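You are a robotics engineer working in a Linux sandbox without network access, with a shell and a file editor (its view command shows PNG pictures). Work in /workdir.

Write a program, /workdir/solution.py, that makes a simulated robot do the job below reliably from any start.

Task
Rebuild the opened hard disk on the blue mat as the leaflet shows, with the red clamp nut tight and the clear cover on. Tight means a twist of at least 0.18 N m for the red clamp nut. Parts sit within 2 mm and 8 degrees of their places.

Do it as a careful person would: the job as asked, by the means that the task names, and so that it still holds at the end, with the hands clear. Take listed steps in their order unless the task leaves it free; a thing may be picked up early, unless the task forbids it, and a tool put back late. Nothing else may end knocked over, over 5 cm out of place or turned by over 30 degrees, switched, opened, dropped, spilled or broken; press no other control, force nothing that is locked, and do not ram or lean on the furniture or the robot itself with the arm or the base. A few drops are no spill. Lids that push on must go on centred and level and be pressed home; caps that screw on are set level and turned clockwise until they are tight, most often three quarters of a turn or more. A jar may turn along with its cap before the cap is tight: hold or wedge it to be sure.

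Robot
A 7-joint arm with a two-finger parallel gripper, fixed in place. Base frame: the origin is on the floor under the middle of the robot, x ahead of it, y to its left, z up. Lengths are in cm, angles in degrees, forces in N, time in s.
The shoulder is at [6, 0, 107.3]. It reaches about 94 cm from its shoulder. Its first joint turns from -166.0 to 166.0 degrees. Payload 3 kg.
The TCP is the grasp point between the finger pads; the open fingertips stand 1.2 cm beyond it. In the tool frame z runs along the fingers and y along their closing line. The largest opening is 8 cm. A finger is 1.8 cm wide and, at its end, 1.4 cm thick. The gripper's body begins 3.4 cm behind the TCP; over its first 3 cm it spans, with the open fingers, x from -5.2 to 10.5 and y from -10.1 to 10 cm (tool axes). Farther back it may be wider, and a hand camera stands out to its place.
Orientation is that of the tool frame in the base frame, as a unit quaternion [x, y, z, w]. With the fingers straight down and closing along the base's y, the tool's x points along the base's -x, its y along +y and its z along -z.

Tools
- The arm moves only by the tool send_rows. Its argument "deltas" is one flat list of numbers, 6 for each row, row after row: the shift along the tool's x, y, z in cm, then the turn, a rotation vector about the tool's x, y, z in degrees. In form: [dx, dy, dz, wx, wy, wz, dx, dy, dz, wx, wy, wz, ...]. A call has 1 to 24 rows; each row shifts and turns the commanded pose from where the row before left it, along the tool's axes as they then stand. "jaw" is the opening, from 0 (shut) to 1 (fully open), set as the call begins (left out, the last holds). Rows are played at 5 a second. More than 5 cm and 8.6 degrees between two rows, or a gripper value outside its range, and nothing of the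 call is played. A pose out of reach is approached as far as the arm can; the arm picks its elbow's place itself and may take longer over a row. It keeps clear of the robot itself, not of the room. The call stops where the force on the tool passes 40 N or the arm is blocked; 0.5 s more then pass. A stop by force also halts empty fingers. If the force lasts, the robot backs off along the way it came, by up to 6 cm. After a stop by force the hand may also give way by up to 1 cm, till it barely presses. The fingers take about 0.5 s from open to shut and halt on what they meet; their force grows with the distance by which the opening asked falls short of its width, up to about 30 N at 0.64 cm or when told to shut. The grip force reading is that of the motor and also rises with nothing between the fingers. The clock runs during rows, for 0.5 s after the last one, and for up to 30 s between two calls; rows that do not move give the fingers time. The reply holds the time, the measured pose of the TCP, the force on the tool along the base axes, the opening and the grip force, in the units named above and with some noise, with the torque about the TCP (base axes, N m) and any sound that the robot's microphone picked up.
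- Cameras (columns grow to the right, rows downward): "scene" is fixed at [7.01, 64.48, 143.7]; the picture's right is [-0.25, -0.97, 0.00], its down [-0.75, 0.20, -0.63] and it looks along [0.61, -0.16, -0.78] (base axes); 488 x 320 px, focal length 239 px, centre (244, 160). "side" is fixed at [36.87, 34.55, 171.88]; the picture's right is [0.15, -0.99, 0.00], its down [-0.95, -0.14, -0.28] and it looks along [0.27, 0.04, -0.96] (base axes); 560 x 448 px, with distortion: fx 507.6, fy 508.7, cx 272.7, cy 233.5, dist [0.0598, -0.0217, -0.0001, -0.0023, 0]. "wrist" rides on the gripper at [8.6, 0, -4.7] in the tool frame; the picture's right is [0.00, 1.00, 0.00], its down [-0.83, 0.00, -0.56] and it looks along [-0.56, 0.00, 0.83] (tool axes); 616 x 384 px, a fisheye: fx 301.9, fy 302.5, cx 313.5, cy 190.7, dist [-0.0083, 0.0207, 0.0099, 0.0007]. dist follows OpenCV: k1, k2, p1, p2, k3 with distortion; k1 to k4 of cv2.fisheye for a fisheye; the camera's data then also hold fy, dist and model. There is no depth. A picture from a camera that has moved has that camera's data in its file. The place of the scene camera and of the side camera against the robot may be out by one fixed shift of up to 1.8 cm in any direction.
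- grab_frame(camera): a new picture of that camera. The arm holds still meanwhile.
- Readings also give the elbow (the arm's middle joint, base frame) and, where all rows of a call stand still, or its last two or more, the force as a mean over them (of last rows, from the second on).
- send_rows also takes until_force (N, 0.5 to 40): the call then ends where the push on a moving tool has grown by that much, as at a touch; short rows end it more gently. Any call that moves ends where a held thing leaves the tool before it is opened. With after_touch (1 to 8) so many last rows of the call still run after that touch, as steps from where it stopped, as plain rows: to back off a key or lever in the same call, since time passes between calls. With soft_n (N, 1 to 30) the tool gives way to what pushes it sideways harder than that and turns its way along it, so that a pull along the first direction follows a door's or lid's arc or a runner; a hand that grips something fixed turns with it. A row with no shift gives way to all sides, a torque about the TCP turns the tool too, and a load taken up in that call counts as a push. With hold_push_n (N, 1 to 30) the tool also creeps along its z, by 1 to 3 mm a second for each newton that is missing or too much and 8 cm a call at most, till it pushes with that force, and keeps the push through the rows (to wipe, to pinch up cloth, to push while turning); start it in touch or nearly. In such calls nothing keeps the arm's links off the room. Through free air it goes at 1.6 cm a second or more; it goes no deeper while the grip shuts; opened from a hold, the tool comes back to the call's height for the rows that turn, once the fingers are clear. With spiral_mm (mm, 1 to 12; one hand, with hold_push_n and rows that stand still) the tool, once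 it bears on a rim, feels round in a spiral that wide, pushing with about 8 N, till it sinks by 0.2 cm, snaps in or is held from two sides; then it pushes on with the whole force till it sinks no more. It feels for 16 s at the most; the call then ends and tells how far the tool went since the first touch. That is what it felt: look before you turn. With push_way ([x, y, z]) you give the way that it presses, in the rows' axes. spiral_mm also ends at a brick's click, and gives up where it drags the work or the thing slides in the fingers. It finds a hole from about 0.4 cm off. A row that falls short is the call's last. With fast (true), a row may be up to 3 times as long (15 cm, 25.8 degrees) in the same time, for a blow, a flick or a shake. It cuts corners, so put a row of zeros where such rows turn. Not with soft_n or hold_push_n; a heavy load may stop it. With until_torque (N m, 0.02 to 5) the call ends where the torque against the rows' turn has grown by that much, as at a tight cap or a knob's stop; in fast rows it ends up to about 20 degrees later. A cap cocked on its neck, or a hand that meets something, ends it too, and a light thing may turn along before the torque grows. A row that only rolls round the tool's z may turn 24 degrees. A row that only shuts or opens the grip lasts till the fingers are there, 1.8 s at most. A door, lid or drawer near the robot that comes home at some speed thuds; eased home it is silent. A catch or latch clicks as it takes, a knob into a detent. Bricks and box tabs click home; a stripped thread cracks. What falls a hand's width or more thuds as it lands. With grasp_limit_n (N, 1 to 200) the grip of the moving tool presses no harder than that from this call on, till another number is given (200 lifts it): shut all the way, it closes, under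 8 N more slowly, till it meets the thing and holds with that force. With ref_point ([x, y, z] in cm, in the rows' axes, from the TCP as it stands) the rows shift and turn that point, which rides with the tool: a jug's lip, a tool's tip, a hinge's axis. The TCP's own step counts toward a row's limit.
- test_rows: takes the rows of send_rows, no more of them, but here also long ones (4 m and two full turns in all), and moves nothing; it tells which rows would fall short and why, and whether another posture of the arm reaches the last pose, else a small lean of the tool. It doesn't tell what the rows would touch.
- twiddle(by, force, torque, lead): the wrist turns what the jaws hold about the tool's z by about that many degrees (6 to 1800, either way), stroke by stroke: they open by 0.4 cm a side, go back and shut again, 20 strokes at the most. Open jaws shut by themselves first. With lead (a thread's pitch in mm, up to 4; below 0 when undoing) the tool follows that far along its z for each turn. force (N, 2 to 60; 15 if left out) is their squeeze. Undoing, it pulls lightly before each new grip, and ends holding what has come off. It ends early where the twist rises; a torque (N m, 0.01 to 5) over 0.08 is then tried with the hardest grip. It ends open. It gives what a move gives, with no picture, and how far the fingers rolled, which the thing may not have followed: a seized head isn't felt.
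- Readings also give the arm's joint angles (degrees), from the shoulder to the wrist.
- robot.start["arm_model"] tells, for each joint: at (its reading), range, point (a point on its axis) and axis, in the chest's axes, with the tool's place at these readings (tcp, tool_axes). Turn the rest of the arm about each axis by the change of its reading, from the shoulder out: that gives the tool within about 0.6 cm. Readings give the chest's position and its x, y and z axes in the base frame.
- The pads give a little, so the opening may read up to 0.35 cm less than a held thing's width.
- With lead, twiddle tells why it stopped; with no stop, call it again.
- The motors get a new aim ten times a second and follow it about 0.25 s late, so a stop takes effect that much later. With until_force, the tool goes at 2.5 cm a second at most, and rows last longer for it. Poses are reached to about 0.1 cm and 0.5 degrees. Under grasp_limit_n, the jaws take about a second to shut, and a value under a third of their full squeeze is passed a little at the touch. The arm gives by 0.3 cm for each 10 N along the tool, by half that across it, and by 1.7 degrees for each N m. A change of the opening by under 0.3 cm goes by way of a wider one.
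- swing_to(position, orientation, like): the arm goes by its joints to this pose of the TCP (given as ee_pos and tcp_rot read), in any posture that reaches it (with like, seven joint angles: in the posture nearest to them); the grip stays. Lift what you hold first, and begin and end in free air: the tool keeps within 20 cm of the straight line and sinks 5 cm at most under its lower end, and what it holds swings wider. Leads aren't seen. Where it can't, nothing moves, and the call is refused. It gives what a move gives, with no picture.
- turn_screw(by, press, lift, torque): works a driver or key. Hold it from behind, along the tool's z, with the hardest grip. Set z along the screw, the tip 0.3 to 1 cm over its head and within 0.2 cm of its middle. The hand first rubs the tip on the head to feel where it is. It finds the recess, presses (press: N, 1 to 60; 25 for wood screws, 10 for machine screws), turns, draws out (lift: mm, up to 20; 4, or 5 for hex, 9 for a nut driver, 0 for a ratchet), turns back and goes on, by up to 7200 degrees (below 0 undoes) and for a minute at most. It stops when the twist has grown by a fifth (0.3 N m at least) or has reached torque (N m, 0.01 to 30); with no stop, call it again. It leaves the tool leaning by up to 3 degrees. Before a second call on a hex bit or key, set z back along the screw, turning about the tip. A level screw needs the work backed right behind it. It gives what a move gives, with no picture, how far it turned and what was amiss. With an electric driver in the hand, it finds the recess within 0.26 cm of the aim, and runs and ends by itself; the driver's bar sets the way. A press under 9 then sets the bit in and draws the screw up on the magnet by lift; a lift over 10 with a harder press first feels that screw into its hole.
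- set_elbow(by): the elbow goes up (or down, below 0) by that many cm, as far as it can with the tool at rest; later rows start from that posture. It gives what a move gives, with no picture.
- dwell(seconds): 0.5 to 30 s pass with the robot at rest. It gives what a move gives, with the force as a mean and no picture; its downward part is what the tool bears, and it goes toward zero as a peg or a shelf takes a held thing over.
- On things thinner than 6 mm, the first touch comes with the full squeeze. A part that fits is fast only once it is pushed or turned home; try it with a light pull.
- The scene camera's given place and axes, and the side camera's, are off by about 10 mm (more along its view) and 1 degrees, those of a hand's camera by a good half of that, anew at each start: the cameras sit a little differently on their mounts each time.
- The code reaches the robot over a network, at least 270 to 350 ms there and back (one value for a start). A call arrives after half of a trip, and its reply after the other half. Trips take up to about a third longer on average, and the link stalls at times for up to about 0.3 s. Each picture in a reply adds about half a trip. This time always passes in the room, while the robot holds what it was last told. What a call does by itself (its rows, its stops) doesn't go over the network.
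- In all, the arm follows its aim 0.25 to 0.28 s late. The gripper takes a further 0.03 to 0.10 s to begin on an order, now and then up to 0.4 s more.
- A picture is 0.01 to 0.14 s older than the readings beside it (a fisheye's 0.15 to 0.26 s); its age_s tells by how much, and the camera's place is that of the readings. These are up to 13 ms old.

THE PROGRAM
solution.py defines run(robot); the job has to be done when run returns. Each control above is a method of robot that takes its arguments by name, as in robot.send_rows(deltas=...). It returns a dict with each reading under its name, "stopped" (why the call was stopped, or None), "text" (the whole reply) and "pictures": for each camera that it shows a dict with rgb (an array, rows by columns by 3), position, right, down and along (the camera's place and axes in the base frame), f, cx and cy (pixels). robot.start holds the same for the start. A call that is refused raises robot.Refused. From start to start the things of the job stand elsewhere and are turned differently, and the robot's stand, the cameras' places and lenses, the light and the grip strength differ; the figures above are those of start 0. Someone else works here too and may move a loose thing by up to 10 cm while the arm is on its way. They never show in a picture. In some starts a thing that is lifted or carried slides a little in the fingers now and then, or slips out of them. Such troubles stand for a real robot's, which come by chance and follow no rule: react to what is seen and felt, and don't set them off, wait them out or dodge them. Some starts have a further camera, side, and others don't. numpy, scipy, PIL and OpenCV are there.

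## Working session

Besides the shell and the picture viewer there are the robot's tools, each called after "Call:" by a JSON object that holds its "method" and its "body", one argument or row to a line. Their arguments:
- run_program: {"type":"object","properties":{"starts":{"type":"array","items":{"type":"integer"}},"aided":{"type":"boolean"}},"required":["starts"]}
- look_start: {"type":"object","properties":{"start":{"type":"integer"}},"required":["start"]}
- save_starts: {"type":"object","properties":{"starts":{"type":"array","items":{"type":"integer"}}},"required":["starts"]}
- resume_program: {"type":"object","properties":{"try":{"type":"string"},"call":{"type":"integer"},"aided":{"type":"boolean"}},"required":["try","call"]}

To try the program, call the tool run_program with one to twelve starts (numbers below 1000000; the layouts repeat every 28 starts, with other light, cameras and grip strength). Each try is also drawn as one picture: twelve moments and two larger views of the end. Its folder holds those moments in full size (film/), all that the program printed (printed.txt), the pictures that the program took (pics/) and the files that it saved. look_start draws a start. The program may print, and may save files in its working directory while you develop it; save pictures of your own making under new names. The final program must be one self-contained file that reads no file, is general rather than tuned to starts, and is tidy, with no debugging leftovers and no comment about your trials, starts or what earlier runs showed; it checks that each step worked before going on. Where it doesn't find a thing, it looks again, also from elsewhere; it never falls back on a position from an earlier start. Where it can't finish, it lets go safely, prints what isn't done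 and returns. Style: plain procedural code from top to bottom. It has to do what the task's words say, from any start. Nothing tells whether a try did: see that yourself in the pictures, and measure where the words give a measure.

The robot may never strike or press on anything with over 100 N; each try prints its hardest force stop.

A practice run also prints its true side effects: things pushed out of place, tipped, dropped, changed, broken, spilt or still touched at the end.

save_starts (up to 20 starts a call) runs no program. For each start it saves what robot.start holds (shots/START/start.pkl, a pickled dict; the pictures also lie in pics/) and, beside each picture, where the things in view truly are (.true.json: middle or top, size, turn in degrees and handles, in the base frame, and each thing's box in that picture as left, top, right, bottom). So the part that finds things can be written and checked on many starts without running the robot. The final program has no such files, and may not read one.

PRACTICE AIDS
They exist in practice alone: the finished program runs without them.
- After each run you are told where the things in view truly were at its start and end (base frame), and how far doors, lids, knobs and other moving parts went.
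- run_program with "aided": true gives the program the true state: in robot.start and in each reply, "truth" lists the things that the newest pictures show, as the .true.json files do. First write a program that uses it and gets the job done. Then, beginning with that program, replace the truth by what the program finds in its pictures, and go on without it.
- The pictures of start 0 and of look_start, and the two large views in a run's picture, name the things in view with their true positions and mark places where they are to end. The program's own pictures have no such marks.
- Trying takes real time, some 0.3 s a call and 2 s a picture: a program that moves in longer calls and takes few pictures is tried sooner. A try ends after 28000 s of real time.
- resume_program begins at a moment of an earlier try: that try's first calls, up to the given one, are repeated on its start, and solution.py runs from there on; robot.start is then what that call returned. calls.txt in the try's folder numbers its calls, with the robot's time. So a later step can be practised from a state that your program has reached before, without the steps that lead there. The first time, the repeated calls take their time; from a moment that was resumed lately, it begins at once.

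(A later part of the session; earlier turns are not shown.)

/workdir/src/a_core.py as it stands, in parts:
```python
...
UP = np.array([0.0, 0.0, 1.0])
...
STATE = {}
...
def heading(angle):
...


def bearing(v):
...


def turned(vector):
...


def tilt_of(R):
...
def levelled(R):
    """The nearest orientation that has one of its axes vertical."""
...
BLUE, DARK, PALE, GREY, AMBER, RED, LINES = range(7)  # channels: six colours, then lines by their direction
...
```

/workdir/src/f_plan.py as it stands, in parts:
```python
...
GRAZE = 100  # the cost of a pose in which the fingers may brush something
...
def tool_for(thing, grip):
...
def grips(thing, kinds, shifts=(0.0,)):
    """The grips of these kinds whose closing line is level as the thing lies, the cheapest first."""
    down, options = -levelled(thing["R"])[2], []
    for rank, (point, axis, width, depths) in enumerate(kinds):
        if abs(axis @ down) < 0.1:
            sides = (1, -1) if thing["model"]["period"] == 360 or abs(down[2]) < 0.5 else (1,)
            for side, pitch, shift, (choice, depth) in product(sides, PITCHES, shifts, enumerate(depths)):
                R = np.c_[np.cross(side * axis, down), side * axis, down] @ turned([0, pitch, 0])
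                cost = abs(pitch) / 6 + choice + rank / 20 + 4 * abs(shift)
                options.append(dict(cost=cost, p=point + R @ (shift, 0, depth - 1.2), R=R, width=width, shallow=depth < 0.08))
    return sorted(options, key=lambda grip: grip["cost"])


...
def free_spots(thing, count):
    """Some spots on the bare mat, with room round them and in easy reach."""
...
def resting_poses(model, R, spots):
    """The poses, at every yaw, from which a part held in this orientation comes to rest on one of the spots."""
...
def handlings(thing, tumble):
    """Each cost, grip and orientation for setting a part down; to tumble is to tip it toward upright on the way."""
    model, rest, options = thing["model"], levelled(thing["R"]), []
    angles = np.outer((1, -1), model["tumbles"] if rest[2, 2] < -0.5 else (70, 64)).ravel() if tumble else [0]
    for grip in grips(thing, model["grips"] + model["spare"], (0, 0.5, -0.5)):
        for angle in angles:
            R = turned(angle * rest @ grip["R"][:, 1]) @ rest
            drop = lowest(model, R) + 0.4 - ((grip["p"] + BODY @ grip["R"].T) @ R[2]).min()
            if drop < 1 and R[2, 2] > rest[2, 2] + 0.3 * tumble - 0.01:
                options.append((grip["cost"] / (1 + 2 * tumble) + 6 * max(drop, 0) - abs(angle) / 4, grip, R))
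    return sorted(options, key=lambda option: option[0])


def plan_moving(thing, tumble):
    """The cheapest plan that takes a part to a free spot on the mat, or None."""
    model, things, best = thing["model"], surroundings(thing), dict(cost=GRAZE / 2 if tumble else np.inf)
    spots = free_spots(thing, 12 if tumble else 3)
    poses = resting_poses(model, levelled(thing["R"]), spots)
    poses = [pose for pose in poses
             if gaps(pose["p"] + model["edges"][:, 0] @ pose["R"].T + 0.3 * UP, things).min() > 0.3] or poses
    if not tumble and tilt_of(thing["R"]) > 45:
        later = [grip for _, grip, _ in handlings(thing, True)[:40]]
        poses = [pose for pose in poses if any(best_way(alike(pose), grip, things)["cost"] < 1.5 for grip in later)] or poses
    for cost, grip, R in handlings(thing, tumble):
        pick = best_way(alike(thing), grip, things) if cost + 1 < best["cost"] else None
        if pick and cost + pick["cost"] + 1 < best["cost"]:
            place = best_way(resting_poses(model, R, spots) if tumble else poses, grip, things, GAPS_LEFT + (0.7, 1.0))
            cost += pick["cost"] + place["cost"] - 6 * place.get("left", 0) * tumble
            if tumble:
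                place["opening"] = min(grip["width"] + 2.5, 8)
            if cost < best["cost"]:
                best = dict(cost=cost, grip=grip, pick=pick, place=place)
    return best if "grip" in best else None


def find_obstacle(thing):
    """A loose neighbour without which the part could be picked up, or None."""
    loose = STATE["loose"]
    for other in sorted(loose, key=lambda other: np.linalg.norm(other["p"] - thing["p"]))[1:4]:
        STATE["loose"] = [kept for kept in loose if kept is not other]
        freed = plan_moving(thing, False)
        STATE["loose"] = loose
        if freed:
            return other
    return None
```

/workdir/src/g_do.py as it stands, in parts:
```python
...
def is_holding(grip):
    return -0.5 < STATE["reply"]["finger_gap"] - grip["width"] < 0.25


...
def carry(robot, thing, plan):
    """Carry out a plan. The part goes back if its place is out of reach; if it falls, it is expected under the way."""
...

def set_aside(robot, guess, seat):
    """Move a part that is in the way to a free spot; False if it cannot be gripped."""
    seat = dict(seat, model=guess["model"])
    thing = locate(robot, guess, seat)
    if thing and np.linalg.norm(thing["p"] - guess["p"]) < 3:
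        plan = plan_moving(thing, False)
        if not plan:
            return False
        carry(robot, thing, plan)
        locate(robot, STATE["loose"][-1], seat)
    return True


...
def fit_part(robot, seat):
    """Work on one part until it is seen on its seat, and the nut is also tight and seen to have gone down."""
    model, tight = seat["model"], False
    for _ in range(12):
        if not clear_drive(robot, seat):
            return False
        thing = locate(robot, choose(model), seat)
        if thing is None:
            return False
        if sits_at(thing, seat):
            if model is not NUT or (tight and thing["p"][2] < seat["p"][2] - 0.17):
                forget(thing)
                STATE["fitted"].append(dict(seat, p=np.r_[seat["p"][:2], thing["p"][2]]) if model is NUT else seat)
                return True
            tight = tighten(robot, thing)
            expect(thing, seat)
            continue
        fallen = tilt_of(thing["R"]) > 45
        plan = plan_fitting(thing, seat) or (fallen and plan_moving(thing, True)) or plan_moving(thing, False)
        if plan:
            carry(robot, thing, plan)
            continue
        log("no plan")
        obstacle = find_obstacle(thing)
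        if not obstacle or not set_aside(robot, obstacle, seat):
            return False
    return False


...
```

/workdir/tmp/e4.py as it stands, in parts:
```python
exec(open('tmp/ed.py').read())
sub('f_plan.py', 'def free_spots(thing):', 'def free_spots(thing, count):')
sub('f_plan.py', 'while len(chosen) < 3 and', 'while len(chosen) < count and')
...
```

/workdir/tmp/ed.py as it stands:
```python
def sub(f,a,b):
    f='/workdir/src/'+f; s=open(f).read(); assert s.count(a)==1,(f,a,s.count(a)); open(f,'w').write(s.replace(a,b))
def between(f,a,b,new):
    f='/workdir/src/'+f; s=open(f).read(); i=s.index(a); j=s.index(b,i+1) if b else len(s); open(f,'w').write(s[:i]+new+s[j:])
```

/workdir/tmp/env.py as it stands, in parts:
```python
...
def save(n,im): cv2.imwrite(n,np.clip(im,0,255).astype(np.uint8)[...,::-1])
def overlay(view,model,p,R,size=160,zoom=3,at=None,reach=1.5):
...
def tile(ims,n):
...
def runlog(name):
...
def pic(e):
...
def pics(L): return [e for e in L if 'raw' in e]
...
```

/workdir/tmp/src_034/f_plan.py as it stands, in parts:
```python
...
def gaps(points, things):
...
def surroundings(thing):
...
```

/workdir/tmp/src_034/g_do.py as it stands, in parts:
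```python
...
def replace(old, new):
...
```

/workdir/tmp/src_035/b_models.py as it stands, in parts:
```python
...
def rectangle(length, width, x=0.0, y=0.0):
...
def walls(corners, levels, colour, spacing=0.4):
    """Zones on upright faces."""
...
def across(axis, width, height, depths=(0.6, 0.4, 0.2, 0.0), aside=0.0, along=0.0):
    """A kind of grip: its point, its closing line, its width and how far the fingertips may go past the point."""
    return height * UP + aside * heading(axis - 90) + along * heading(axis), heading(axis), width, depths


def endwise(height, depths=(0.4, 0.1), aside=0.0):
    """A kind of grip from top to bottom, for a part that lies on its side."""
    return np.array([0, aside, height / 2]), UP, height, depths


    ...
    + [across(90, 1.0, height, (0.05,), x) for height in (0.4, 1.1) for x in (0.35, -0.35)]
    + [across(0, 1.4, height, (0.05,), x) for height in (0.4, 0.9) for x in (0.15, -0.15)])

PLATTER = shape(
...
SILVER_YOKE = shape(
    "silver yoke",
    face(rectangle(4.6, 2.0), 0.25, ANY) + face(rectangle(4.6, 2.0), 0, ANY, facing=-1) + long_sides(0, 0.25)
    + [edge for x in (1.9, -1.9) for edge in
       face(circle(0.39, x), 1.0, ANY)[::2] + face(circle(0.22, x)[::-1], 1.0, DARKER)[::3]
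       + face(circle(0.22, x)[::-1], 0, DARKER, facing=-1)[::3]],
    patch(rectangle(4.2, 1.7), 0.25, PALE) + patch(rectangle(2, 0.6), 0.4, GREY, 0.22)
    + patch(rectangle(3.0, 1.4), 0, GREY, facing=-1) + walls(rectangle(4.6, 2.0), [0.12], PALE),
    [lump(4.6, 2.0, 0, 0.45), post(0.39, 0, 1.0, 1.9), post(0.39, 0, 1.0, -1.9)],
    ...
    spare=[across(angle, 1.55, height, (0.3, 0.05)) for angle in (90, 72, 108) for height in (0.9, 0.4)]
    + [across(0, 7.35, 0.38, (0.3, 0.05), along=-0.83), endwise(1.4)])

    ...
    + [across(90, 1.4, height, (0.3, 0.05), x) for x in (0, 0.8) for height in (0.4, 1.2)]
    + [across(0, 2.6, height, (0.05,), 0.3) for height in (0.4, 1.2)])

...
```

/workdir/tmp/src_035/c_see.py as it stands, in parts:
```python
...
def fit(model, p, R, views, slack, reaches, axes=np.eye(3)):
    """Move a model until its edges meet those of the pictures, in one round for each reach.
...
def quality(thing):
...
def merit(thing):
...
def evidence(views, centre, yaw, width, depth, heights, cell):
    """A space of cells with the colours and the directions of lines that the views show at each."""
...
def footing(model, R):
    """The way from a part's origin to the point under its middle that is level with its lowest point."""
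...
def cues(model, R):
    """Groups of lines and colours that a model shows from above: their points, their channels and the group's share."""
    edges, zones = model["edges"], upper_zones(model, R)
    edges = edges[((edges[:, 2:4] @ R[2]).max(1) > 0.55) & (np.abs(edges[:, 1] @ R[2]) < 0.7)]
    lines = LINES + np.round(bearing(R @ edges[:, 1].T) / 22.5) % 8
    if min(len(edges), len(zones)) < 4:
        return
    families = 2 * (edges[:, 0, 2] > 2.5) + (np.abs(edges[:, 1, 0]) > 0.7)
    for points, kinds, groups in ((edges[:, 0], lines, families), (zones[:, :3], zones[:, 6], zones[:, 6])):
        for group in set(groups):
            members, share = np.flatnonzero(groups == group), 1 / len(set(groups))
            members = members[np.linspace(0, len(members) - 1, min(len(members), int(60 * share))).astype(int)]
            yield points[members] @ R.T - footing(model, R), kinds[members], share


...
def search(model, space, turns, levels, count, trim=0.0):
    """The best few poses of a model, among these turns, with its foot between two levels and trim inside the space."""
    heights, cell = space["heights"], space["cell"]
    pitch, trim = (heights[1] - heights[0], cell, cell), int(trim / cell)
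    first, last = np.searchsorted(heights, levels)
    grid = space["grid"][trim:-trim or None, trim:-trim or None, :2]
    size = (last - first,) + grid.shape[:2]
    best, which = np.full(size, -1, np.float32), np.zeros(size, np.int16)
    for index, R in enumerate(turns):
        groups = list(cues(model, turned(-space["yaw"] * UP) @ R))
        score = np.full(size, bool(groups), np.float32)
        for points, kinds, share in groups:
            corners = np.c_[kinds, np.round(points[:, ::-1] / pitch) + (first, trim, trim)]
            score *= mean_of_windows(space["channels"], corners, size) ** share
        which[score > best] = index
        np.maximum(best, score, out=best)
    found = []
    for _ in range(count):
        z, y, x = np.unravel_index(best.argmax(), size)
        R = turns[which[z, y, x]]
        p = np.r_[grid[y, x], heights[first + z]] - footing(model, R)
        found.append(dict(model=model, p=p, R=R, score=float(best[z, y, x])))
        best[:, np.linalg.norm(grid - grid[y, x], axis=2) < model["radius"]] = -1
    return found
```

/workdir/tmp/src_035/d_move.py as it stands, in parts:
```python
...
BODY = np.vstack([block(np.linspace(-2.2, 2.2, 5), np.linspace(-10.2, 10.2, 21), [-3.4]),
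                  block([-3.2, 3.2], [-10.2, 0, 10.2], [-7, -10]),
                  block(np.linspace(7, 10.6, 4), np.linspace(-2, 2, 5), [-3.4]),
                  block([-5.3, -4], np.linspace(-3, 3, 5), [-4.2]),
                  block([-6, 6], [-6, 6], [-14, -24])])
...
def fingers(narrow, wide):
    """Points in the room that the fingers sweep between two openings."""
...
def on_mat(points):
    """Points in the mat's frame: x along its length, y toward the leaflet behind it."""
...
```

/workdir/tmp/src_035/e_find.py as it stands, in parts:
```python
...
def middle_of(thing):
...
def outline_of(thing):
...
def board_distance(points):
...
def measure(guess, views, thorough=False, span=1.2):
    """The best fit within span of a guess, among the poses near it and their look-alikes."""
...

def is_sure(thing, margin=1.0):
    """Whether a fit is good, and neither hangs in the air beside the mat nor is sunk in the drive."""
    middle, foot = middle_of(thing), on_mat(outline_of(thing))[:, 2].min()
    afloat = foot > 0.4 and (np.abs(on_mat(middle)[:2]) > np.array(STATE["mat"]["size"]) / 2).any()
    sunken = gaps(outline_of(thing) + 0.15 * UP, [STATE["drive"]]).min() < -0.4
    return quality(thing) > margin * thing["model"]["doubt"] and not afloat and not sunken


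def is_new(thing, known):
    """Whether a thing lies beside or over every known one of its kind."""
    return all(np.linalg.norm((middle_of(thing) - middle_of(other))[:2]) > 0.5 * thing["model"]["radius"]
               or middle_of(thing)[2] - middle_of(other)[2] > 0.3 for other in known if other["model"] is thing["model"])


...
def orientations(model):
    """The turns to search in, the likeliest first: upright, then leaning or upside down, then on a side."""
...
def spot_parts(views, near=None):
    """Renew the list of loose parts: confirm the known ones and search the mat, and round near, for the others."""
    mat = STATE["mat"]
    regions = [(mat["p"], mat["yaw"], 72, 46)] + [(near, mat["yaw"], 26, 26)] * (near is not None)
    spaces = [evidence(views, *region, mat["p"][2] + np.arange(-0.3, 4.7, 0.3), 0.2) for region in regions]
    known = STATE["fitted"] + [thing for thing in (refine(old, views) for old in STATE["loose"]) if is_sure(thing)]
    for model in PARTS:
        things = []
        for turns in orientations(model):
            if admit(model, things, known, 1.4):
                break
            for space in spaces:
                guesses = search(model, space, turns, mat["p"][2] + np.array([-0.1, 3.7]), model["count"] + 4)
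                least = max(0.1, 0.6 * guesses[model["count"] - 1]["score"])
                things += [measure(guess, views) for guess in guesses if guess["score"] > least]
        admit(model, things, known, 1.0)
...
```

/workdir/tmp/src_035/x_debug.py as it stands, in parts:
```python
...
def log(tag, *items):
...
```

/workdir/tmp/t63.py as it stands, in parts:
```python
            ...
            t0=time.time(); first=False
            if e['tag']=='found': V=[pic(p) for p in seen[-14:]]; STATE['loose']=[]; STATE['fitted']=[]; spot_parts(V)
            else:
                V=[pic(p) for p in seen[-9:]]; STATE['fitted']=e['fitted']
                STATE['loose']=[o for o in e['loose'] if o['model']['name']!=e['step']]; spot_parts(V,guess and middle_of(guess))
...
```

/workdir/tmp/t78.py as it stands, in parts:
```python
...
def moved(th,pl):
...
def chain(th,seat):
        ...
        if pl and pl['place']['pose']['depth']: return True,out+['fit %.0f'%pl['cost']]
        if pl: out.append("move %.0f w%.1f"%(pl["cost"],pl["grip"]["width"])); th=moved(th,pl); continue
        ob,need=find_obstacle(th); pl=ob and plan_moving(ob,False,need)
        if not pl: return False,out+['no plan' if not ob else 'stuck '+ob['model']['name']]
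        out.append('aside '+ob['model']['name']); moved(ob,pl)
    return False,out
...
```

```bash
cd /workdir; grep -n "def across" src/*.py; python3 - <<'E'
exec(open('tmp/ed.py').read())
sub('b_models.py','''    """A kind of grip: its point, its closing line, its width and how far the fingertips may go past the point."""
    return height * UP + aside * heading(axis - 90) + along * heading(axis), heading(axis), width, depths
''','''    """A kind of grip: its point, its closing line, its width, how far the fingertips may go past the point, and
    by how much the width may shrink as the part turns in the fingers."""
    return height * UP + aside * heading(axis - 90) + along * heading(axis), heading(axis), width, depths, 0.0


def askew(axis, width, narrowest, height):
    """Two kinds of grip at a slant to the sides of a part, for where the hand cannot be set square to it."""
    return [(height * UP, heading(angle), width, (0.3, 0.1), width - narrowest) for angle in (axis, -axis)]
''')
sub('b_models.py','return np.array([0, aside, height / 2]), UP, height, depths','return np.array([0, aside, height / 2]), UP, height, depths, 0.0')
sub('b_models.py','''    + [across(0, 1.4, height, (0.05,), x) for height in (0.4, 0.9) for x in (0.15, -0.15)])''','''    + [across(0, 1.4, height, (0.05,), x) for height in (0.4, 0.9) for x in (0.15, -0.15)]
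    + askew(30, 1.72, 1.0, 0.9) + askew(60, 1.6, 1.0, 0.9))''')
sub('b_models.py','''    + [across(0, 7.35, 0.38, (0.3, 0.05), along=-0.83), endwise(1.4)])''','''    + [across(0, 7.35, 0.38, (0.3, 0.05), along=-0.83), endwise(1.4)] + askew(54, 2.4, 1.55, 0.9) + askew(38, 3.5, 1.55, 0.9))''')
sub('b_models.py','''    + [across(0, 2.6, height, (0.05,), 0.3) for height in (0.4, 1.2)])''','''    + [across(0, 2.6, height, (0.05,), 0.3) for height in (0.4, 1.2)] + askew(28, 2.85, 1.4, 0.9) + askew(60, 2.5, 1.4, 0.9))''')
sub('f_plan.py','for rank, (point, axis, width, depths) in enumerate(kinds):','for rank, (point, axis, width, depths, give) in enumerate(kinds):')
sub('f_plan.py','''                cost = abs(pitch) / 6 + choice + rank / 20 + 4 * abs(shift)
                options.append(dict(cost=cost, p=point + R @ (shift, 0, depth - 1.2), R=R, width=width, shallow=depth < 0.08))''','''                cost = abs(pitch) / 6 + choice + rank / 20 + 4 * abs(shift) + (6 + give if give else 0)
                options.append(dict(cost=cost, p=point + R @ (shift, 0, depth - 1.2), R=R, width=width, give=give,
                                    shallow=depth < 0.08))''')
sub('f_plan.py','        for angle in angles:\n','        for angle in [] if tumble and grip["give"] else angles:\n')
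sub('g_do.py','return -0.5 < STATE["reply"]["finger_gap"] - grip["width"] < 0.25','return -0.5 - grip["give"] < STATE["reply"]["finger_gap"] - grip["width"] < 0.25')
# keep-out for obstacles
sub('f_plan.py','''def plan_moving(thing, tumble):
    """The cheapest plan that takes a part to a free spot on the mat, or None."""
    model, things, best = thing["model"], surroundings(thing), dict(cost=GRAZE / 2 if tumble else np.inf)
    spots = free_spots(thing, 12 if tumble else 3)
    poses = resting_poses(model, levelled(thing["R"]), spots)
    poses = [pose for pose in poses
             if gaps(pose["p"] + model["edges"][:, 0] @ pose["R"].T + 0.3 * UP, things).min() > 0.3] or poses
''','''def plan_moving(thing, tumble, needed=None):
    """The cheapest plan that takes a part to a free spot on the mat, clear of the needed points, or None."""
    model, things, best = thing["model"], surroundings(thing), dict(cost=GRAZE / 2 if tumble else np.inf)
    spots = free_spots(thing, 3 if needed is None and not tumble else 12)
    poses = resting_poses(model, levelled(thing["R"]), spots)
    poses = [pose for pose in poses
             if gaps(pose["p"] + model["edges"][:, 0] @ pose["R"].T + 0.3 * UP, things).min() > 0.3] or poses
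    if needed is not None:
        poses = [pose for pose in poses if gaps(needed, [pose]).min() >= min(gaps(needed, []).min(), 0.5)] or poses
''')
between('f_plan.py','def find_obstacle(thing):',None,'''def find_obstacle(thing):
    """A loose neighbour without which the part could be picked up, and the room that the hand then needs."""
    loose = STATE["loose"]
    for other in sorted(loose, key=lambda other: np.linalg.norm(other["p"] - thing["p"]))[1:4]:
        STATE["loose"] = [kept for kept in loose if kept is not other]
        freed = plan_moving(thing, False)
        STATE["loose"] = loose
        if freed:
            p, R = tool_for(freed["pick"]["pose"], freed["grip"])
            return other, p + np.vstack([BODY, fingers(0, freed["pick"]["opening"])]) @ R.T
    return None, None
''')
sub('g_do.py','def set_aside(robot, guess, seat):','def set_aside(robot, guess, seat, needed=None):')
sub('g_do.py','''        plan = plan_moving(thing, False)
        if not plan:''','''        plan = plan_moving(thing, False, needed)
        if not plan:''')
sub('g_do.py','''        obstacle = find_obstacle(thing)
        if not obstacle or not set_aside(robot, obstacle, seat):''','''        obstacle, needed = find_obstacle(thing)
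        if not obstacle or not set_aside(robot, obstacle, seat, needed):''')
E
export OMP_NUM_THREADS=1 OPENBLAS_NUM_THREADS=1; for k in 1 2; do timeout 550 python3 tmp/t78.py $(grep -E "BAD|aside|move 1[0-9][0-9]" tmp/mc$k.txt | awk '{print $2}') > tmp/mc${k}b.txt & done; wait; cat tmp/mc1b.txt tmp/mc2b.txt
```

```text
src/b_models.py:86:def across(axis, width, height, depths=(0.6, 0.4, 0.2, 0.0), aside=0.0, along=0.0):
ok  1 L23 head stack [-1 19] r87 rel yaw -47 ['move 17 w2.4', 'fit 2'] 5s
ok  6 L23 white filter [30 5] r87 rel yaw -128 ['move 22 w2.9', 'fit 5'] 7s
ok  16 L1 orange ramp [12 18] r82 rel yaw -36 ['move 12 w1.6', 'fit 2'] 4s
ok  18 L11 white filter [24 18] r86 rel yaw -14 ['aside clear cover', 'fit 13'] 6s
BAD 29 L16 head stack [28 17] r89 rel yaw 98 ['no plan'] 11s
ok  32 L8 orange ramp [12 18] r77 rel yaw -46 ['move 7 w1.7', 'fit 2'] 3s
ok  37 L22 head stack [-6 19] r86 rel yaw -131 ['move 16 w2.4', 'fit 2'] 4s
ok  53 L2 head stack [12 19] r80 rel yaw -110 ['move 9 w2.4', 'fit 2'] 3s
ok  62 L23 white filter [9 14] r85 rel yaw 89 ['move 123 w2.9', 'fit 5'] 6s
ok  66 L16 white filter [23 14] r84 rel yaw 159 ['move 129 w2.5', 'fit 5'] 6s
ok  68 L26 orange ramp [30 8] r87 rel yaw 39 ['move 17 w1.7', 'fit 2'] 3s
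ok  73 L7 head stack [5 17] r89 rel yaw -58 ['move 30 w3.5', 'fit 2'] 3s
ok  80 L11 orange ramp [22 18] r85 rel yaw -41 ['move 17 w1.7', 'fit 2'] 3s
ok  96 L7 orange ramp [-2 17] r87 rel yaw 143 ['move 14 w1.6', 'fit 2'] 2s
ok  97 L20 head stack [13 16] r87 rel yaw 118 ['move 15 w2.4', 'fit 2'] 3s
ok  100 L2 orange ramp [-0 19] r77 rel yaw -43 ['move 9 w1.7', 'fit 2'] 2s
ok  102 L21 white filter [4 19] r76 rel yaw 40 ['move 10 w2.5', 'fit 5'] 5s
ok  112 L24 orange ramp [21 12] r79 rel yaw -9 ['move 12 w1.7', 'fit 2'] 5s
BAD 117 L20 head stack [-27 19] r87 rel yaw -26 ['no plan'] 8s
ok  124 L8 orange ramp [18 18] r78 rel yaw -120 ['move 8 w1.6', 'fit 2'] 3s
BAD 128 L0 orange ramp [-29 19] r89 rel yaw -71 ['no plan'] 10s
ok  129 L1 head stack [-16 16] r78 rel yaw -90 ['move 9 w3.5', 'fit 2'] 3s
ok  130 L0 white filter [-20 18] r86 rel yaw 120 ['move 17 w2.5', 'fit 5'] 4s
ok  141 L14 head stack [12 17] r87 rel yaw 157 ['move 17 w2.4', 'fit 2'] 4s
ok  144 L3 orange ramp [20 17] r82 rel yaw 25 ['move 112 w1.0', 'fit 2'] 4s
ok  149 L3 head stack [19 15] r80 rel yaw -174 ['move 117 w3.5', 'fit 2'] 5s
ok  172 L13 orange ramp [30 16] r86 rel yaw -136 ['move 18 w1.7', 'fit 1'] 4s
ok  176 L25 orange ramp [11 14] r86 rel yaw 175 ['move 119 w1.0', 'fit 2'] 4s
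ok  180 L25 orange ramp [-17 18] r85 rel yaw -48 ['move 16 w1.7', 'fit 2'] 4s
ok  182 L5 white filter [21 18] r87 rel yaw 160 ['aside clear cover', 'move 9 w1.4', 'fit 5'] 9s
ok  189 L14 head stack [6 18] r87 rel yaw -48 ['move 16 w2.4', 'fit 2'] 3s
BAD 192 L7 orange ramp [30 3] r89 rel yaw 16 ['no plan'] 11s
ok  193 L10 head stack [20 4] r79 rel yaw 105 ['move 109 w7.3', 'fit 2'] 6s
ok  222 L21 white filter [16 18] r76 rel yaw 45 ['move 8 w2.5', 'fit 5'] 4s
```

```bash
cd /workdir; python3 - <<'E'
exec(open('tmp/ed.py').read())
between('f_plan.py','def find_obstacle(thing):',None,'''def find_obstacle(thing, cost):
    """A loose neighbour without which the part is much easier to pick up, and the room that the hand then needs."""
    loose = STATE["loose"]
    for other in sorted(loose, key=lambda other: np.linalg.norm(other["p"] - thing["p"]))[1:4]:
        STATE["loose"] = [kept for kept in loose if kept is not other]
        freed = plan_moving(thing, False)
        STATE["loose"] = loose
        if freed and freed["cost"] < cost - GRAZE / 2 and plan_moving(other, False):
            p, R = tool_for(freed["pick"]["pose"], freed["grip"])
            return other, p + np.vstack([BODY, fingers(0, freed["pick"]["opening"])]) @ R.T
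    return None, None
''')
sub('g_do.py','''        if plan:
            carry(robot, thing, plan)
            continue
        log("no plan")
        obstacle, needed = find_obstacle(thing)
        if not obstacle or not set_aside(robot, obstacle, seat, needed):
            return False
''','''        cost = plan["cost"] if plan else np.inf
        obstacle, needed = find_obstacle(thing, cost) if cost > GRAZE else (None, None)
        log("no plan" if cost > GRAZE else "has plan")
        if obstacle:
            set_aside(robot, obstacle, seat, needed)
        elif plan:
            carry(robot, thing, plan)
        else:
            break
''')
E
python3 - <<'E'
s=open('/workdir/tmp/t78.py').read()
a=s.index("        if pl: out.append"); b=s.index("    return False,out\n")
s=s[:a]+'''        cost=pl['cost'] if pl else np.inf; ob,need=find_obstacle(th,cost) if cost>GRAZE else (None,None)
        if ob: out.append('aside '+ob['model']['name']); moved(ob,plan_moving(ob,False,need))
        elif pl: out.append("move %.0f w%.1f"%(pl["cost"],pl["grip"]["width"])); th=moved(th,pl)
        else: return False,out+['no plan']
'''+s[b:]
open('/workdir/tmp/t78.py','w').write(s)
E
export OMP_NUM_THREADS=1 OPENBLAS_NUM_THREADS=1; (python3 tmp/t78.py 62 66 149 144 176 193 18 182 > tmp/o1.txt & python3 tmp/t69.py > tmp/o2.txt; wait); cat tmp/o1.txt; grep -E "\*\*\*|True" tmp/o2.txt
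```

```text
ok  62 L23 white filter [9 14] r85 rel yaw 89 ['aside clear cover', 'fit 9'] 6s
ok  66 L16 white filter [23 14] r84 rel yaw 159 ['aside clear cover', 'fit 13'] 9s
ok  149 L3 head stack [19 15] r80 rel yaw -174 ['aside clear cover', 'fit 3'] 10s
ok  144 L3 orange ramp [20 17] r82 rel yaw 25 ['aside clear cover', 'fit 5'] 7s
ok  176 L25 orange ramp [11 14] r86 rel yaw 175 ['aside clear cover', 'fit 11'] 6s
ok  193 L10 head stack [20 4] r79 rel yaw 105 ['aside clear cover', 'fit 3'] 10s
ok  18 L11 white filter [24 18] r86 rel yaw -14 ['aside clear cover', 'fit 13'] 7s
ok  182 L5 white filter [21 18] r87 rel yaw 160 ['aside clear cover', 'move 9 w1.4', 'fit 5'] 10s
   [47.79 52.39 75.59] 180 0.37 -> [47.77 52.57 75.32] 180 0.54*1.00 51 True 
```

View /workdir/tmp/a.png

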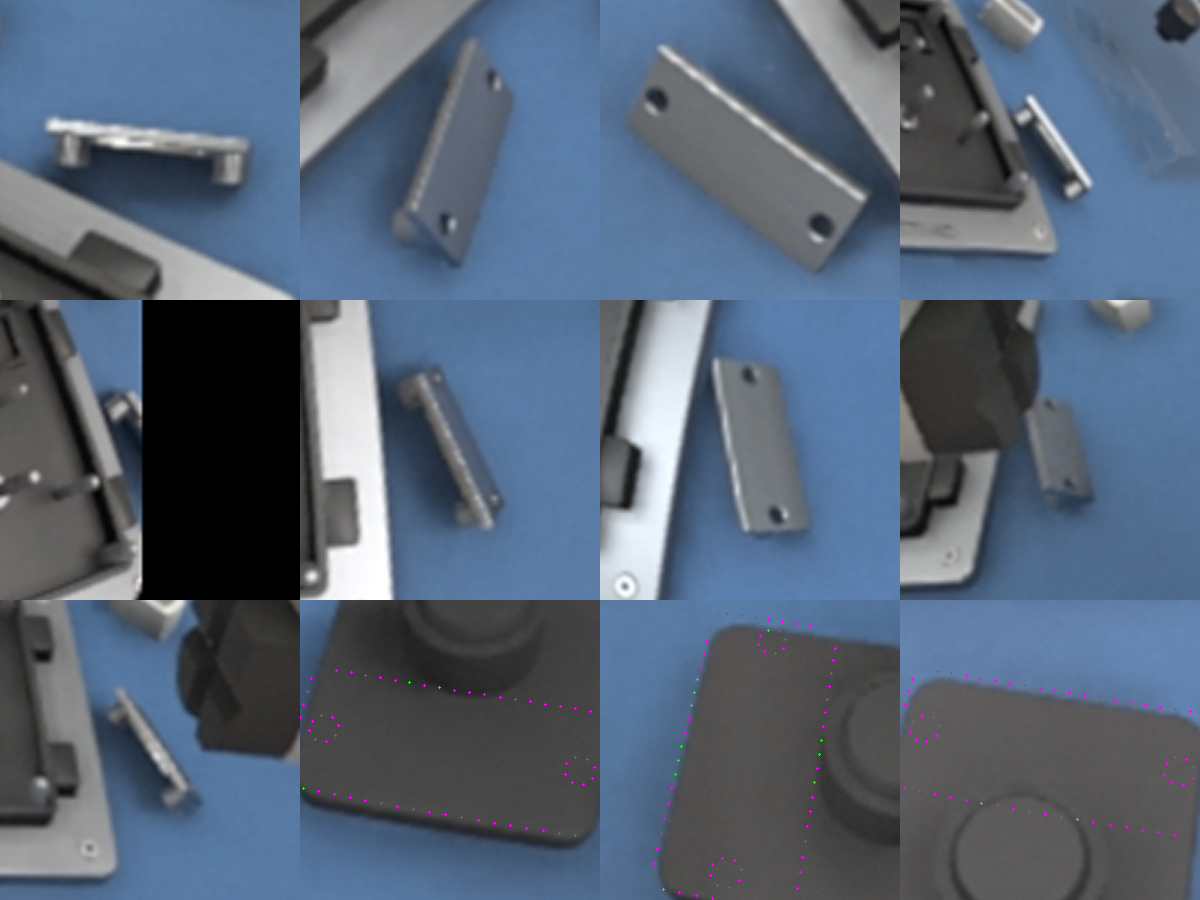

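```bash
cd /workdir; cat > tmp/t79.py <<'E'
exec(open('/workdir/tmp/t33.py').read().split("if __name__")[0])
L=runlog('035_start280'); P=pics(L); mat=STATE['mat']
e=[e for e in L if e.get('tag')=='searched' and e['step']=='silver yoke'][0]; STATE['fitted']=e['fitted']
V=[pic(p) for p in P[163:172]]; tc=np.array([68.0,35.7,75.8])
print([t for t in V[0]['truth'] if 'silver' in t['name']],mat['p'])
for c,size in ((tc,9),(np.array([63.98,35.95,76]),26)):
  space = evidence(V, c, mat['yaw'], size, size, mat["p"][2] + np.arange(-0.3, 4.7, 0.3), 0.2)
  for turns in orientations(SILVER_YOKE):
    G=search(SILVER_YOKE, space, turns, mat["p"][2] + np.array([-0.1, 3.7]), 2 if size==9 else 5)
    for g in G:
        m=measure(g,V); print(size,'  ',middle_of(g),'%.0f %.2f'%(tilt_of(g['R']),g['score']),'->',middle_of(m),'%.0f %.2f*%.2f %.0f'%(tilt_of(m['R']),m['support'],m['colour'],m['surplus']),is_sure(m),'***' if np.linalg.norm(middle_of(m)-tc)<1.5 else '')
        if size==9 and g is G[0]:
            for R,p in ((g['R'],g['p']),(m['R'],m['p'])):
              out=[]
              for pts,kinds,share in cues(SILVER_YOKE,turned(-space['yaw']*UP)@R):
                q=(p+footing(SILVER_YOKE,R)-space['grid'][0,0]*[1,1,0]-[0,0,space['heights'][0]])@turned(space['yaw']*UP)+pts
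                i=np.round(q/(0.2,0.2,0.3)).astype(int); out.append((int(kinds[0]),len(i),round(space['channels'][kinds.astype(int),i[:,2],i[:,1],i[:,0]].mean()/255,2)))
              print('      ',out)
E
python3 tmp/t79.py
```

```text
[{'name': 'silver magnet yoke', 'centre': [68.0, 35.7, 75.8], 'size': [2.0, 4.6, 1.0], 'yaw': 156.0, 'tilt': 131, 'foot_top_z': [74.7, 76.9]}] [59.25 41.5  75.09]
9    [63.9  36.27 75.89] 0 0.13 -> [63.98 35.93 76.11] 0 0.45*0.82 44 False 
       [(6, 30, np.float64(-0.08)), (10, 30, np.float64(0.28)), (2, 22, np.float64(0.58)), (3, 22, np.float64(1.0))]
       [(6, 30, np.float64(-0.25)), (10, 30, np.float64(0.44)), (2, 22, np.float64(0.56)), (3, 22, np.float64(1.0))]
9    [67.01 37.96 75.59] 0 0.07 -> [67.63 38.59 76.38] 180 0.23*0.60 -99 False 
9    [67.86 38.25 76.6 ] 151 0.22 -> [67.33 38.61 77.26] 40 0.28*0.54 -85 False 
       [(12, 24, np.float64(0.33)), (9, 30, np.float64(0.29)), (3, 16, np.float64(0.71))]
       [(12, 30, np.float64(0.17)), (9, 30, np.float64(0.13)), (2, 27, np.float64(0.61)), (3, 22, np.float64(0.78))]
9    [65.03 38.25 76.3 ] 151 0.20 -> [65.92 38.05 76.54] 90 0.38*0.31 -10 False 
9    [68.   38.39 76.86] 69 0.21 -> [67.68 38.55 76.66] 90 0.33*0.32 -30 False 
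       [(13, 2, np.float64(0.23)), (10, 22, np.float64(0.53)), (2, 11, np.float64(0.59))]
       [(6, 2, np.float64(-0.6)), (10, 22, np.float64(0.41)), (2, 11, np.float64(0.43))]
9    [65.6  36.27 76.99] 90 0.17 -> [65.46 36.53 77.04] 90 0.39*0.41 -3 False 
26    [63.84 36.09 76.19] 0 0.23 -> [63.99 35.93 75.58] 180 0.51*1.00 71 False 
26    [70.06 42.03 76.19] 0 0.19 -> [70.17 42.11 75.56] 180 0.53*0.99 78 False 
26    [53.09 32.13 76.19] 0 0.14 -> [53.21 32.13 75.59] 180 0.32*0.60 -30 False 
26    [74.02 39.2  76.79] 0 0.13 -> [73.96 38.99 76.28] 158 0.45*0.74 21 False 
26    [60.3  45.28 77.09] 0 0.13 -> [60.26 44.99 77.4 ] 0 0.36*0.64 -31 False 
26    [63.84 36.09 75.7 ] 158 0.39 -> [63.99 35.93 75.58] 180 0.50*1.00 67 False 
26    [66.67 44.01 75.59] 180 0.38 -> [67.03 43.76 76.04] 180 0.51*1.00 65 False 
26    [70.06 42.03 75.59] 180 0.33 -> [70.17 42.11 75.56] 180 0.53*0.99 78 False 
26    [65.11 27.18 75.59] 180 0.30 -> [65.3  27.28 75.33] 180 0.38*1.00 -7 False 
26    [62.99 44.58 76.57] 162 0.28 -> [61.58 45.87 77.4 ] 0 0.33*0.64 -53 False 
26    [53.09 31.57 76.2 ] 67 0.30 -> [53.1  32.67 75.53] 122 0.46*0.51 19 False 
26    [58.61 47.83 77.65] 90 0.27 -> [57.63 48.06 77.12] 90 0.35*0.47 -23 False 
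26    [74.16 39.06 76.2 ] 68 0.27 -> [73.87 38.89 75.79] 131 0.52*0.72 31 False 
26    [69.21 41.75 76.2 ] 68 0.23 -> [68.77 40.9  76.09] 90 0.35*0.20 -18 False 
26    [58.04 39.91 76.75] 90 0.21 -> [56.9  39.49 77.29] 90 0.53*0.36 58 False 
```

```bash
cd /workdir; python3 - <<'E'
exec(open('tmp/ed.py').read())
sub('c_see.py','(np.abs(edges[:, 1] @ R[2]) < 0.7)]','(np.abs(edges[:, 1] @ R[2]) < 0.8)]')
E
python3 tmp/t79.py
```

```text
[{'name': 'silver magnet yoke', 'centre': [68.0, 35.7, 75.8], 'size': [2.0, 4.6, 1.0], 'yaw': 156.0, 'tilt': 131, 'foot_top_z': [74.7, 76.9]}] [59.25 41.5  75.09]
9    [63.9  36.27 75.89] 0 0.13 -> [63.98 35.93 76.11] 0 0.45*0.82 44 False 
       [(6, 30, np.float64(-0.08)), (10, 30, np.float64(0.28)), (2, 22, np.float64(0.58)), (3, 22, np.float64(1.0))]
       [(6, 30, np.float64(-0.25)), (10, 30, np.float64(0.44)), (2, 22, np.float64(0.56)), (3, 22, np.float64(1.0))]
9    [67.01 37.96 75.59] 0 0.07 -> [67.63 38.59 76.38] 180 0.23*0.60 -99 False 
9    [67.86 38.25 76.6 ] 151 0.22 -> [66.92 38.76 77.78] 90 0.25*0.03 -63 False 
       [(12, 24, np.float64(0.33)), (9, 30, np.float64(0.29)), (3, 16, np.float64(0.71))]
       []
9    [65.03 38.25 76.3 ] 151 0.20 -> [65.76 37.9  77.08] 0 0.29*0.60 -87 False 
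9    [68.   38.39 76.86] 69 0.21 -> [67.68 38.55 76.66] 90 0.33*0.32 -30 False 
       [(13, 2, np.float64(0.23)), (10, 22, np.float64(0.53)), (2, 11, np.float64(0.59))]
       [(6, 2, np.float64(-0.6)), (10, 22, np.float64(0.41)), (2, 11, np.float64(0.43))]
9    [65.6  36.27 76.99] 90 0.17 -> [65.46 36.53 77.04] 90 0.39*0.41 -3 False 
26    [63.84 36.09 76.19] 0 0.23 -> [63.99 35.93 75.58] 180 0.51*1.00 71 False 
26    [70.06 42.03 76.19] 0 0.19 -> [70.17 42.11 75.56] 180 0.53*0.99 78 False 
26    [53.09 32.13 76.19] 0 0.14 -> [53.21 32.13 75.59] 180 0.32*0.60 -30 False 
26    [74.02 39.2  76.79] 0 0.13 -> [73.96 38.99 76.28] 158 0.45*0.74 21 False 
26    [60.3  45.28 77.09] 0 0.13 -> [60.26 44.99 77.4 ] 0 0.36*0.64 -31 False 
26    [63.84 36.09 75.7 ] 158 0.39 -> [63.99 35.93 75.58] 180 0.50*1.00 67 False 
26    [66.67 44.01 75.59] 180 0.38 -> [67.03 43.76 76.04] 180 0.51*1.00 65 False 
26    [70.06 42.03 75.59] 180 0.33 -> [70.17 42.11 75.56] 180 0.53*0.99 78 False 
26    [65.11 27.18 75.59] 180 0.30 -> [65.3  27.28 75.33] 180 0.38*1.00 -7 False 
26    [62.99 44.58 76.57] 162 0.28 -> [61.58 45.87 77.4 ] 0 0.33*0.64 -53 False 
26    [53.09 31.57 76.2 ] 67 0.30 -> [53.1  32.67 75.53] 122 0.46*0.51 19 False 
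26    [58.61 47.83 77.65] 90 0.27 -> [57.63 48.06 77.12] 90 0.35*0.47 -23 False 
26    [74.16 39.06 76.2 ] 68 0.27 -> [73.87 38.89 75.79] 131 0.52*0.72 31 False 
26    [69.21 41.75 76.2 ] 68 0.23 -> [70.39 41.74 75.82] 90 0.37*0.35 -13 False 
26    [58.04 39.91 76.75] 90 0.21 -> [56.9  39.49 77.29] 90 0.53*0.36 58 False 
```

```bash
cd /workdir; cat > tmp/t80.py <<'E'
exec(open('/workdir/tmp/t33.py').read().split("if __name__")[0])
L=runlog('035_start280'); P=pics(L); mat=STATE['mat']
V=[pic(p) for p in P[163:172]]; tc=np.array([68.0,35.7,75.7])
best=None
for yaw in range(0,180,10):
  for roll in (131,-131):
    R=turned(yaw*UP)@turned([roll,0,0]); m=fit(SILVER_YOKE,tc-R[:,2]*0.5,R,V,[.3,.3,.3,6,6,6],(6,4,2.5,1.5))
    if best is None or merit(m)>merit(best): best=m
m=best; print(middle_of(m),tilt_of(m['R']),bearing(m['R'][:,0]),m['support'],m['colour'],m['surplus'],is_sure(m),on_mat(outline_of(m))[:,2].min())
space = evidence(V, tc, mat['yaw'], 9,9, mat["p"][2] + np.arange(-0.3, 4.7, 0.3), 0.2)
R,p=m['R'],m['p']
for pts,kinds,share in cues(SILVER_YOKE,turned(-space['yaw']*UP)@R):
    q=(p+footing(SILVER_YOKE,R)-space['grid'][0,0]*[1,1,0]-[0,0,space['heights'][0]])@turned(space['yaw']*UP)+pts
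    i=np.round(q/(0.2,0.2,0.3)).astype(int); print(int(kinds[0]),len(i),(space['channels'][kinds.astype(int),i[:,2],i[:,1],i[:,0]]/255).round(1))
save('tmp/a.png',tile([overlay(v,SILVER_YOKE,p,R,size=100) for v in V],5))
E
python3 tmp/t80.py
```

```text
[68.01 35.71 75.73] 131.24601059813995 65.42637013207725 0.7552439331201076 0.6067856321936476 158.5730623722076 True -0.08241299714718764
7 26 [ 0.6  0.2  0.5  0.3 -0.2 -0.1 -0.1 -0.4 -0.   0.2  0.1  0.3  0.5  0.4  0.2  0.2  0.3  0.1 -0.2  0.3  0.3  0.3  0.3  0.2  0.2 -0.2]
11 30 [0.7 0.8 0.8 0.8 0.8 0.8 0.8 0.8 0.7 0.9 0.8 0.9 0.9 0.9 0.9 0.8 0.8 0.9 0.9 0.9 0.9 0.7 0.8 0.9 0.8 0.8 0.4 0.6 0.4 0.7]
2 11 [0.3 0.3 0.5 0.3 0.2 0.8 0.6 0.2 0.6 0.3 0.2]
3 16 [0.7 0.7 0.8 0.8 0.7 0.5 0.5 0.6 0.7 0.7 0.8 0.9 1.  0.8 0.8 0.8]
```

```bash
cd /workdir; python3 - <<'E'
exec(open('tmp/ed.py').read())
sub('c_see.py','(np.abs(edges[:, 1] @ R[2]) < 0.8)]','(np.abs(edges[:, 1] @ R[2]) < 0.7)]')
sub('c_see.py','''        np.maximum(best, score, out=best)
    found = []
''','''        np.maximum(best, score, out=best)
    best *= space.get("mask", 1)
    found = []
''')
sub('e_find.py','''    """Renew the list of loose parts: confirm the known ones and search the mat, and round near, for the others."""
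''','''    """Renew the list of loose parts: confirm the known ones and search for the others, all over the mat, round
    near, and where the mat was bare at first and no longer is."""
''')
sub('e_find.py','''    known = STATE["fitted"] + [thing for thing in (refine''','''    bare = spaces[0]["channels"][BLUE, 2].copy()
    covered = STATE.setdefault("bare at first", bare) - bare > 110
    if covered.any():
        spaces.append(dict(spaces[0], mask=cv2.dilate(covered.astype(np.uint8), np.ones((5, 5)))))
    known = STATE["fitted"] + [thing for thing in (refine''')
between('e_find.py','def is_sure(thing','def is_new','''def is_sure(thing, margin=1.0):
    """Whether a fit is good, and neither hangs in the air beside the mat nor is sunk in the drive or a board."""
    middle, outline = middle_of(thing), outline_of(thing)
    heights = on_mat(outline)[:, 2]
    afloat = heights.min() > 0.4 and (np.abs(on_mat(middle)[:2]) > np.array(STATE["mat"]["size"]) / 2).any()
    sunken = gaps(outline + 0.15 * UP, [STATE["drive"]]).min() < -0.4
    if tilt_of(thing["R"]) > 45 and heights.min() < 0.25:
        sunken |= not board_distance(outline[heights < 0.25]).any()
    return quality(thing) > margin * thing["model"]["doubt"] and not afloat and not sunken


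''')
sub('b_models.py','walls(rectangle(4.6, 2.0), [0.12], PALE),','walls(rectangle(4.6, 2.0), [0.12], PALE, 0.8),')
E
python3 - <<'E'
s=open('/workdir/tmp/t63.py').read()
s=s.replace("if e['tag']=='found': V=[pic(p) for p in seen[-14:]];","STATE.pop('bare at first',None)\n            if e['tag']=='found': V=[pic(p) for p in seen[-14:]];")
s=s.replace("V=[pic(p) for p in seen[-9:]]; STATE['fitted']=e['fitted']","mat=STATE['mat']; STATE['bare at first']=evidence([pic(p) for p in seen[:14]],mat['p'],mat['yaw'],72,46,mat['p'][2]+np.array([0.3]),0.2)['channels'][BLUE,0]; t0=time.time()\n                V=[pic(p) for p in seen[-9:]]; STATE['fitted']=e['fitted']")
open('/workdir/tmp/t63.py','w').write(s)
E
export OMP_NUM_THREADS=1 OPENBLAS_NUM_THREADS=1; R=($(cd runs; ls -d 035_* 031_* 025_* )); (timeout 560 python3 tmp/t63.py searched ${R[@]:0:12} > tmp/o1.txt 2>&1 & timeout 560 python3 tmp/t63.py searched ${R[@]:12} > tmp/o2.txt 2>&1; wait); cat tmp/o1.txt tmp/o2.txt | cut -c1-200
```

```text
185 31 orange ramp was [12] 48s []
185 103 spacer ring was [12] 10s []
185 160 platter was [12] 18s []
185 203 head stack was [12] 17s []
185 234 blue yoke was [12] 16s []
187 30 orange ramp was [12] 15s []
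187 53 orange ramp was [12] 23s []
187 103 spacer ring was [12] 9s []
188 31 orange ramp was [12] 19s []
188 103 red clamp nut was [12] 7s []
188 124 silver yoke was [11] 161s []
188 192 white filter was [12] 22s []
190 48 spacer ring was [12] 13s []
234 68 spacer ring was [12] 12s []
239 26 orange ramp was [12] 24s []
239 43 orange ramp was [12] 20s []
239 106 platter was [12] 17s []
239 206 blue yoke was [12] 26s []
244 31 orange ramp was [12] 69s []
244 152 silver yoke was [12] 155s []
244 193 white filter was [12] 20s []
251 89 red clamp nut was [12] 11s []
251 110 silver yoke was [12] 15s []
280 31 orange ramp was [12] 54s []
280 76 platter was [12] 23s []
280 133 red clamp nut was [12] 26s []
```

```bash
cd /workdir; export OMP_NUM_THREADS=1 OPENBLAS_NUM_THREADS=1; (timeout 570 python3 tmp/t63.py searched 035_start280 035_start283 035_start285 035_start287 > tmp/o1.txt 2>&1 & timeout 570 python3 tmp/t63.py searched 035_start292 035_start293 035_start302 035_start306 > tmp/o2.txt 2>&1; wait); cat tmp/o1.txt tmp/o2.txt | cut -c1-200
```

```text
280 31 orange ramp was [12] 40s []
280 76 platter was [12] 14s []
280 133 red clamp nut was [12] 17s []
280 172 silver yoke was [12] 100s []
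280 195 silver yoke was [11] 100s ['MISSING silver yoke [([68.0, 35.7, 75.8], 131)]']
283 89 spacer ring was [12] 9s []
283 128 red clamp nut was [12] 7s []
283 174 head stack was [12] 15s []
285 31 orange ramp was [12] 13s []
285 143 blue yoke was [12] 11s []
285 174 white filter was [12] 11s []
287 31 orange ramp was [12] 47s []
287 79 orange ramp was [12] 57s []
287 138 spacer ring was [12] 9s []
287 196 silver yoke was [12] 19s []
292 31 orange ramp was [12] 46s []
292 66 platter was [12] 13s []
292 138 silver yoke was [12] 11s []
293 58 spacer ring was [12] 8s []
293 137 head stack was [12] 14s []
293 154 head stack was [12] 15s []
293 179 blue yoke was [12] 10s []
293 210 white filter was [12] 11s []
302 55 platter was [12] 14s []
302 80 spacer ring was [12] 10s []
302 129 silver yoke was [12] 23s []
302 160 head stack was [12] 15s []
306 55 platter was [12] 14s []
```

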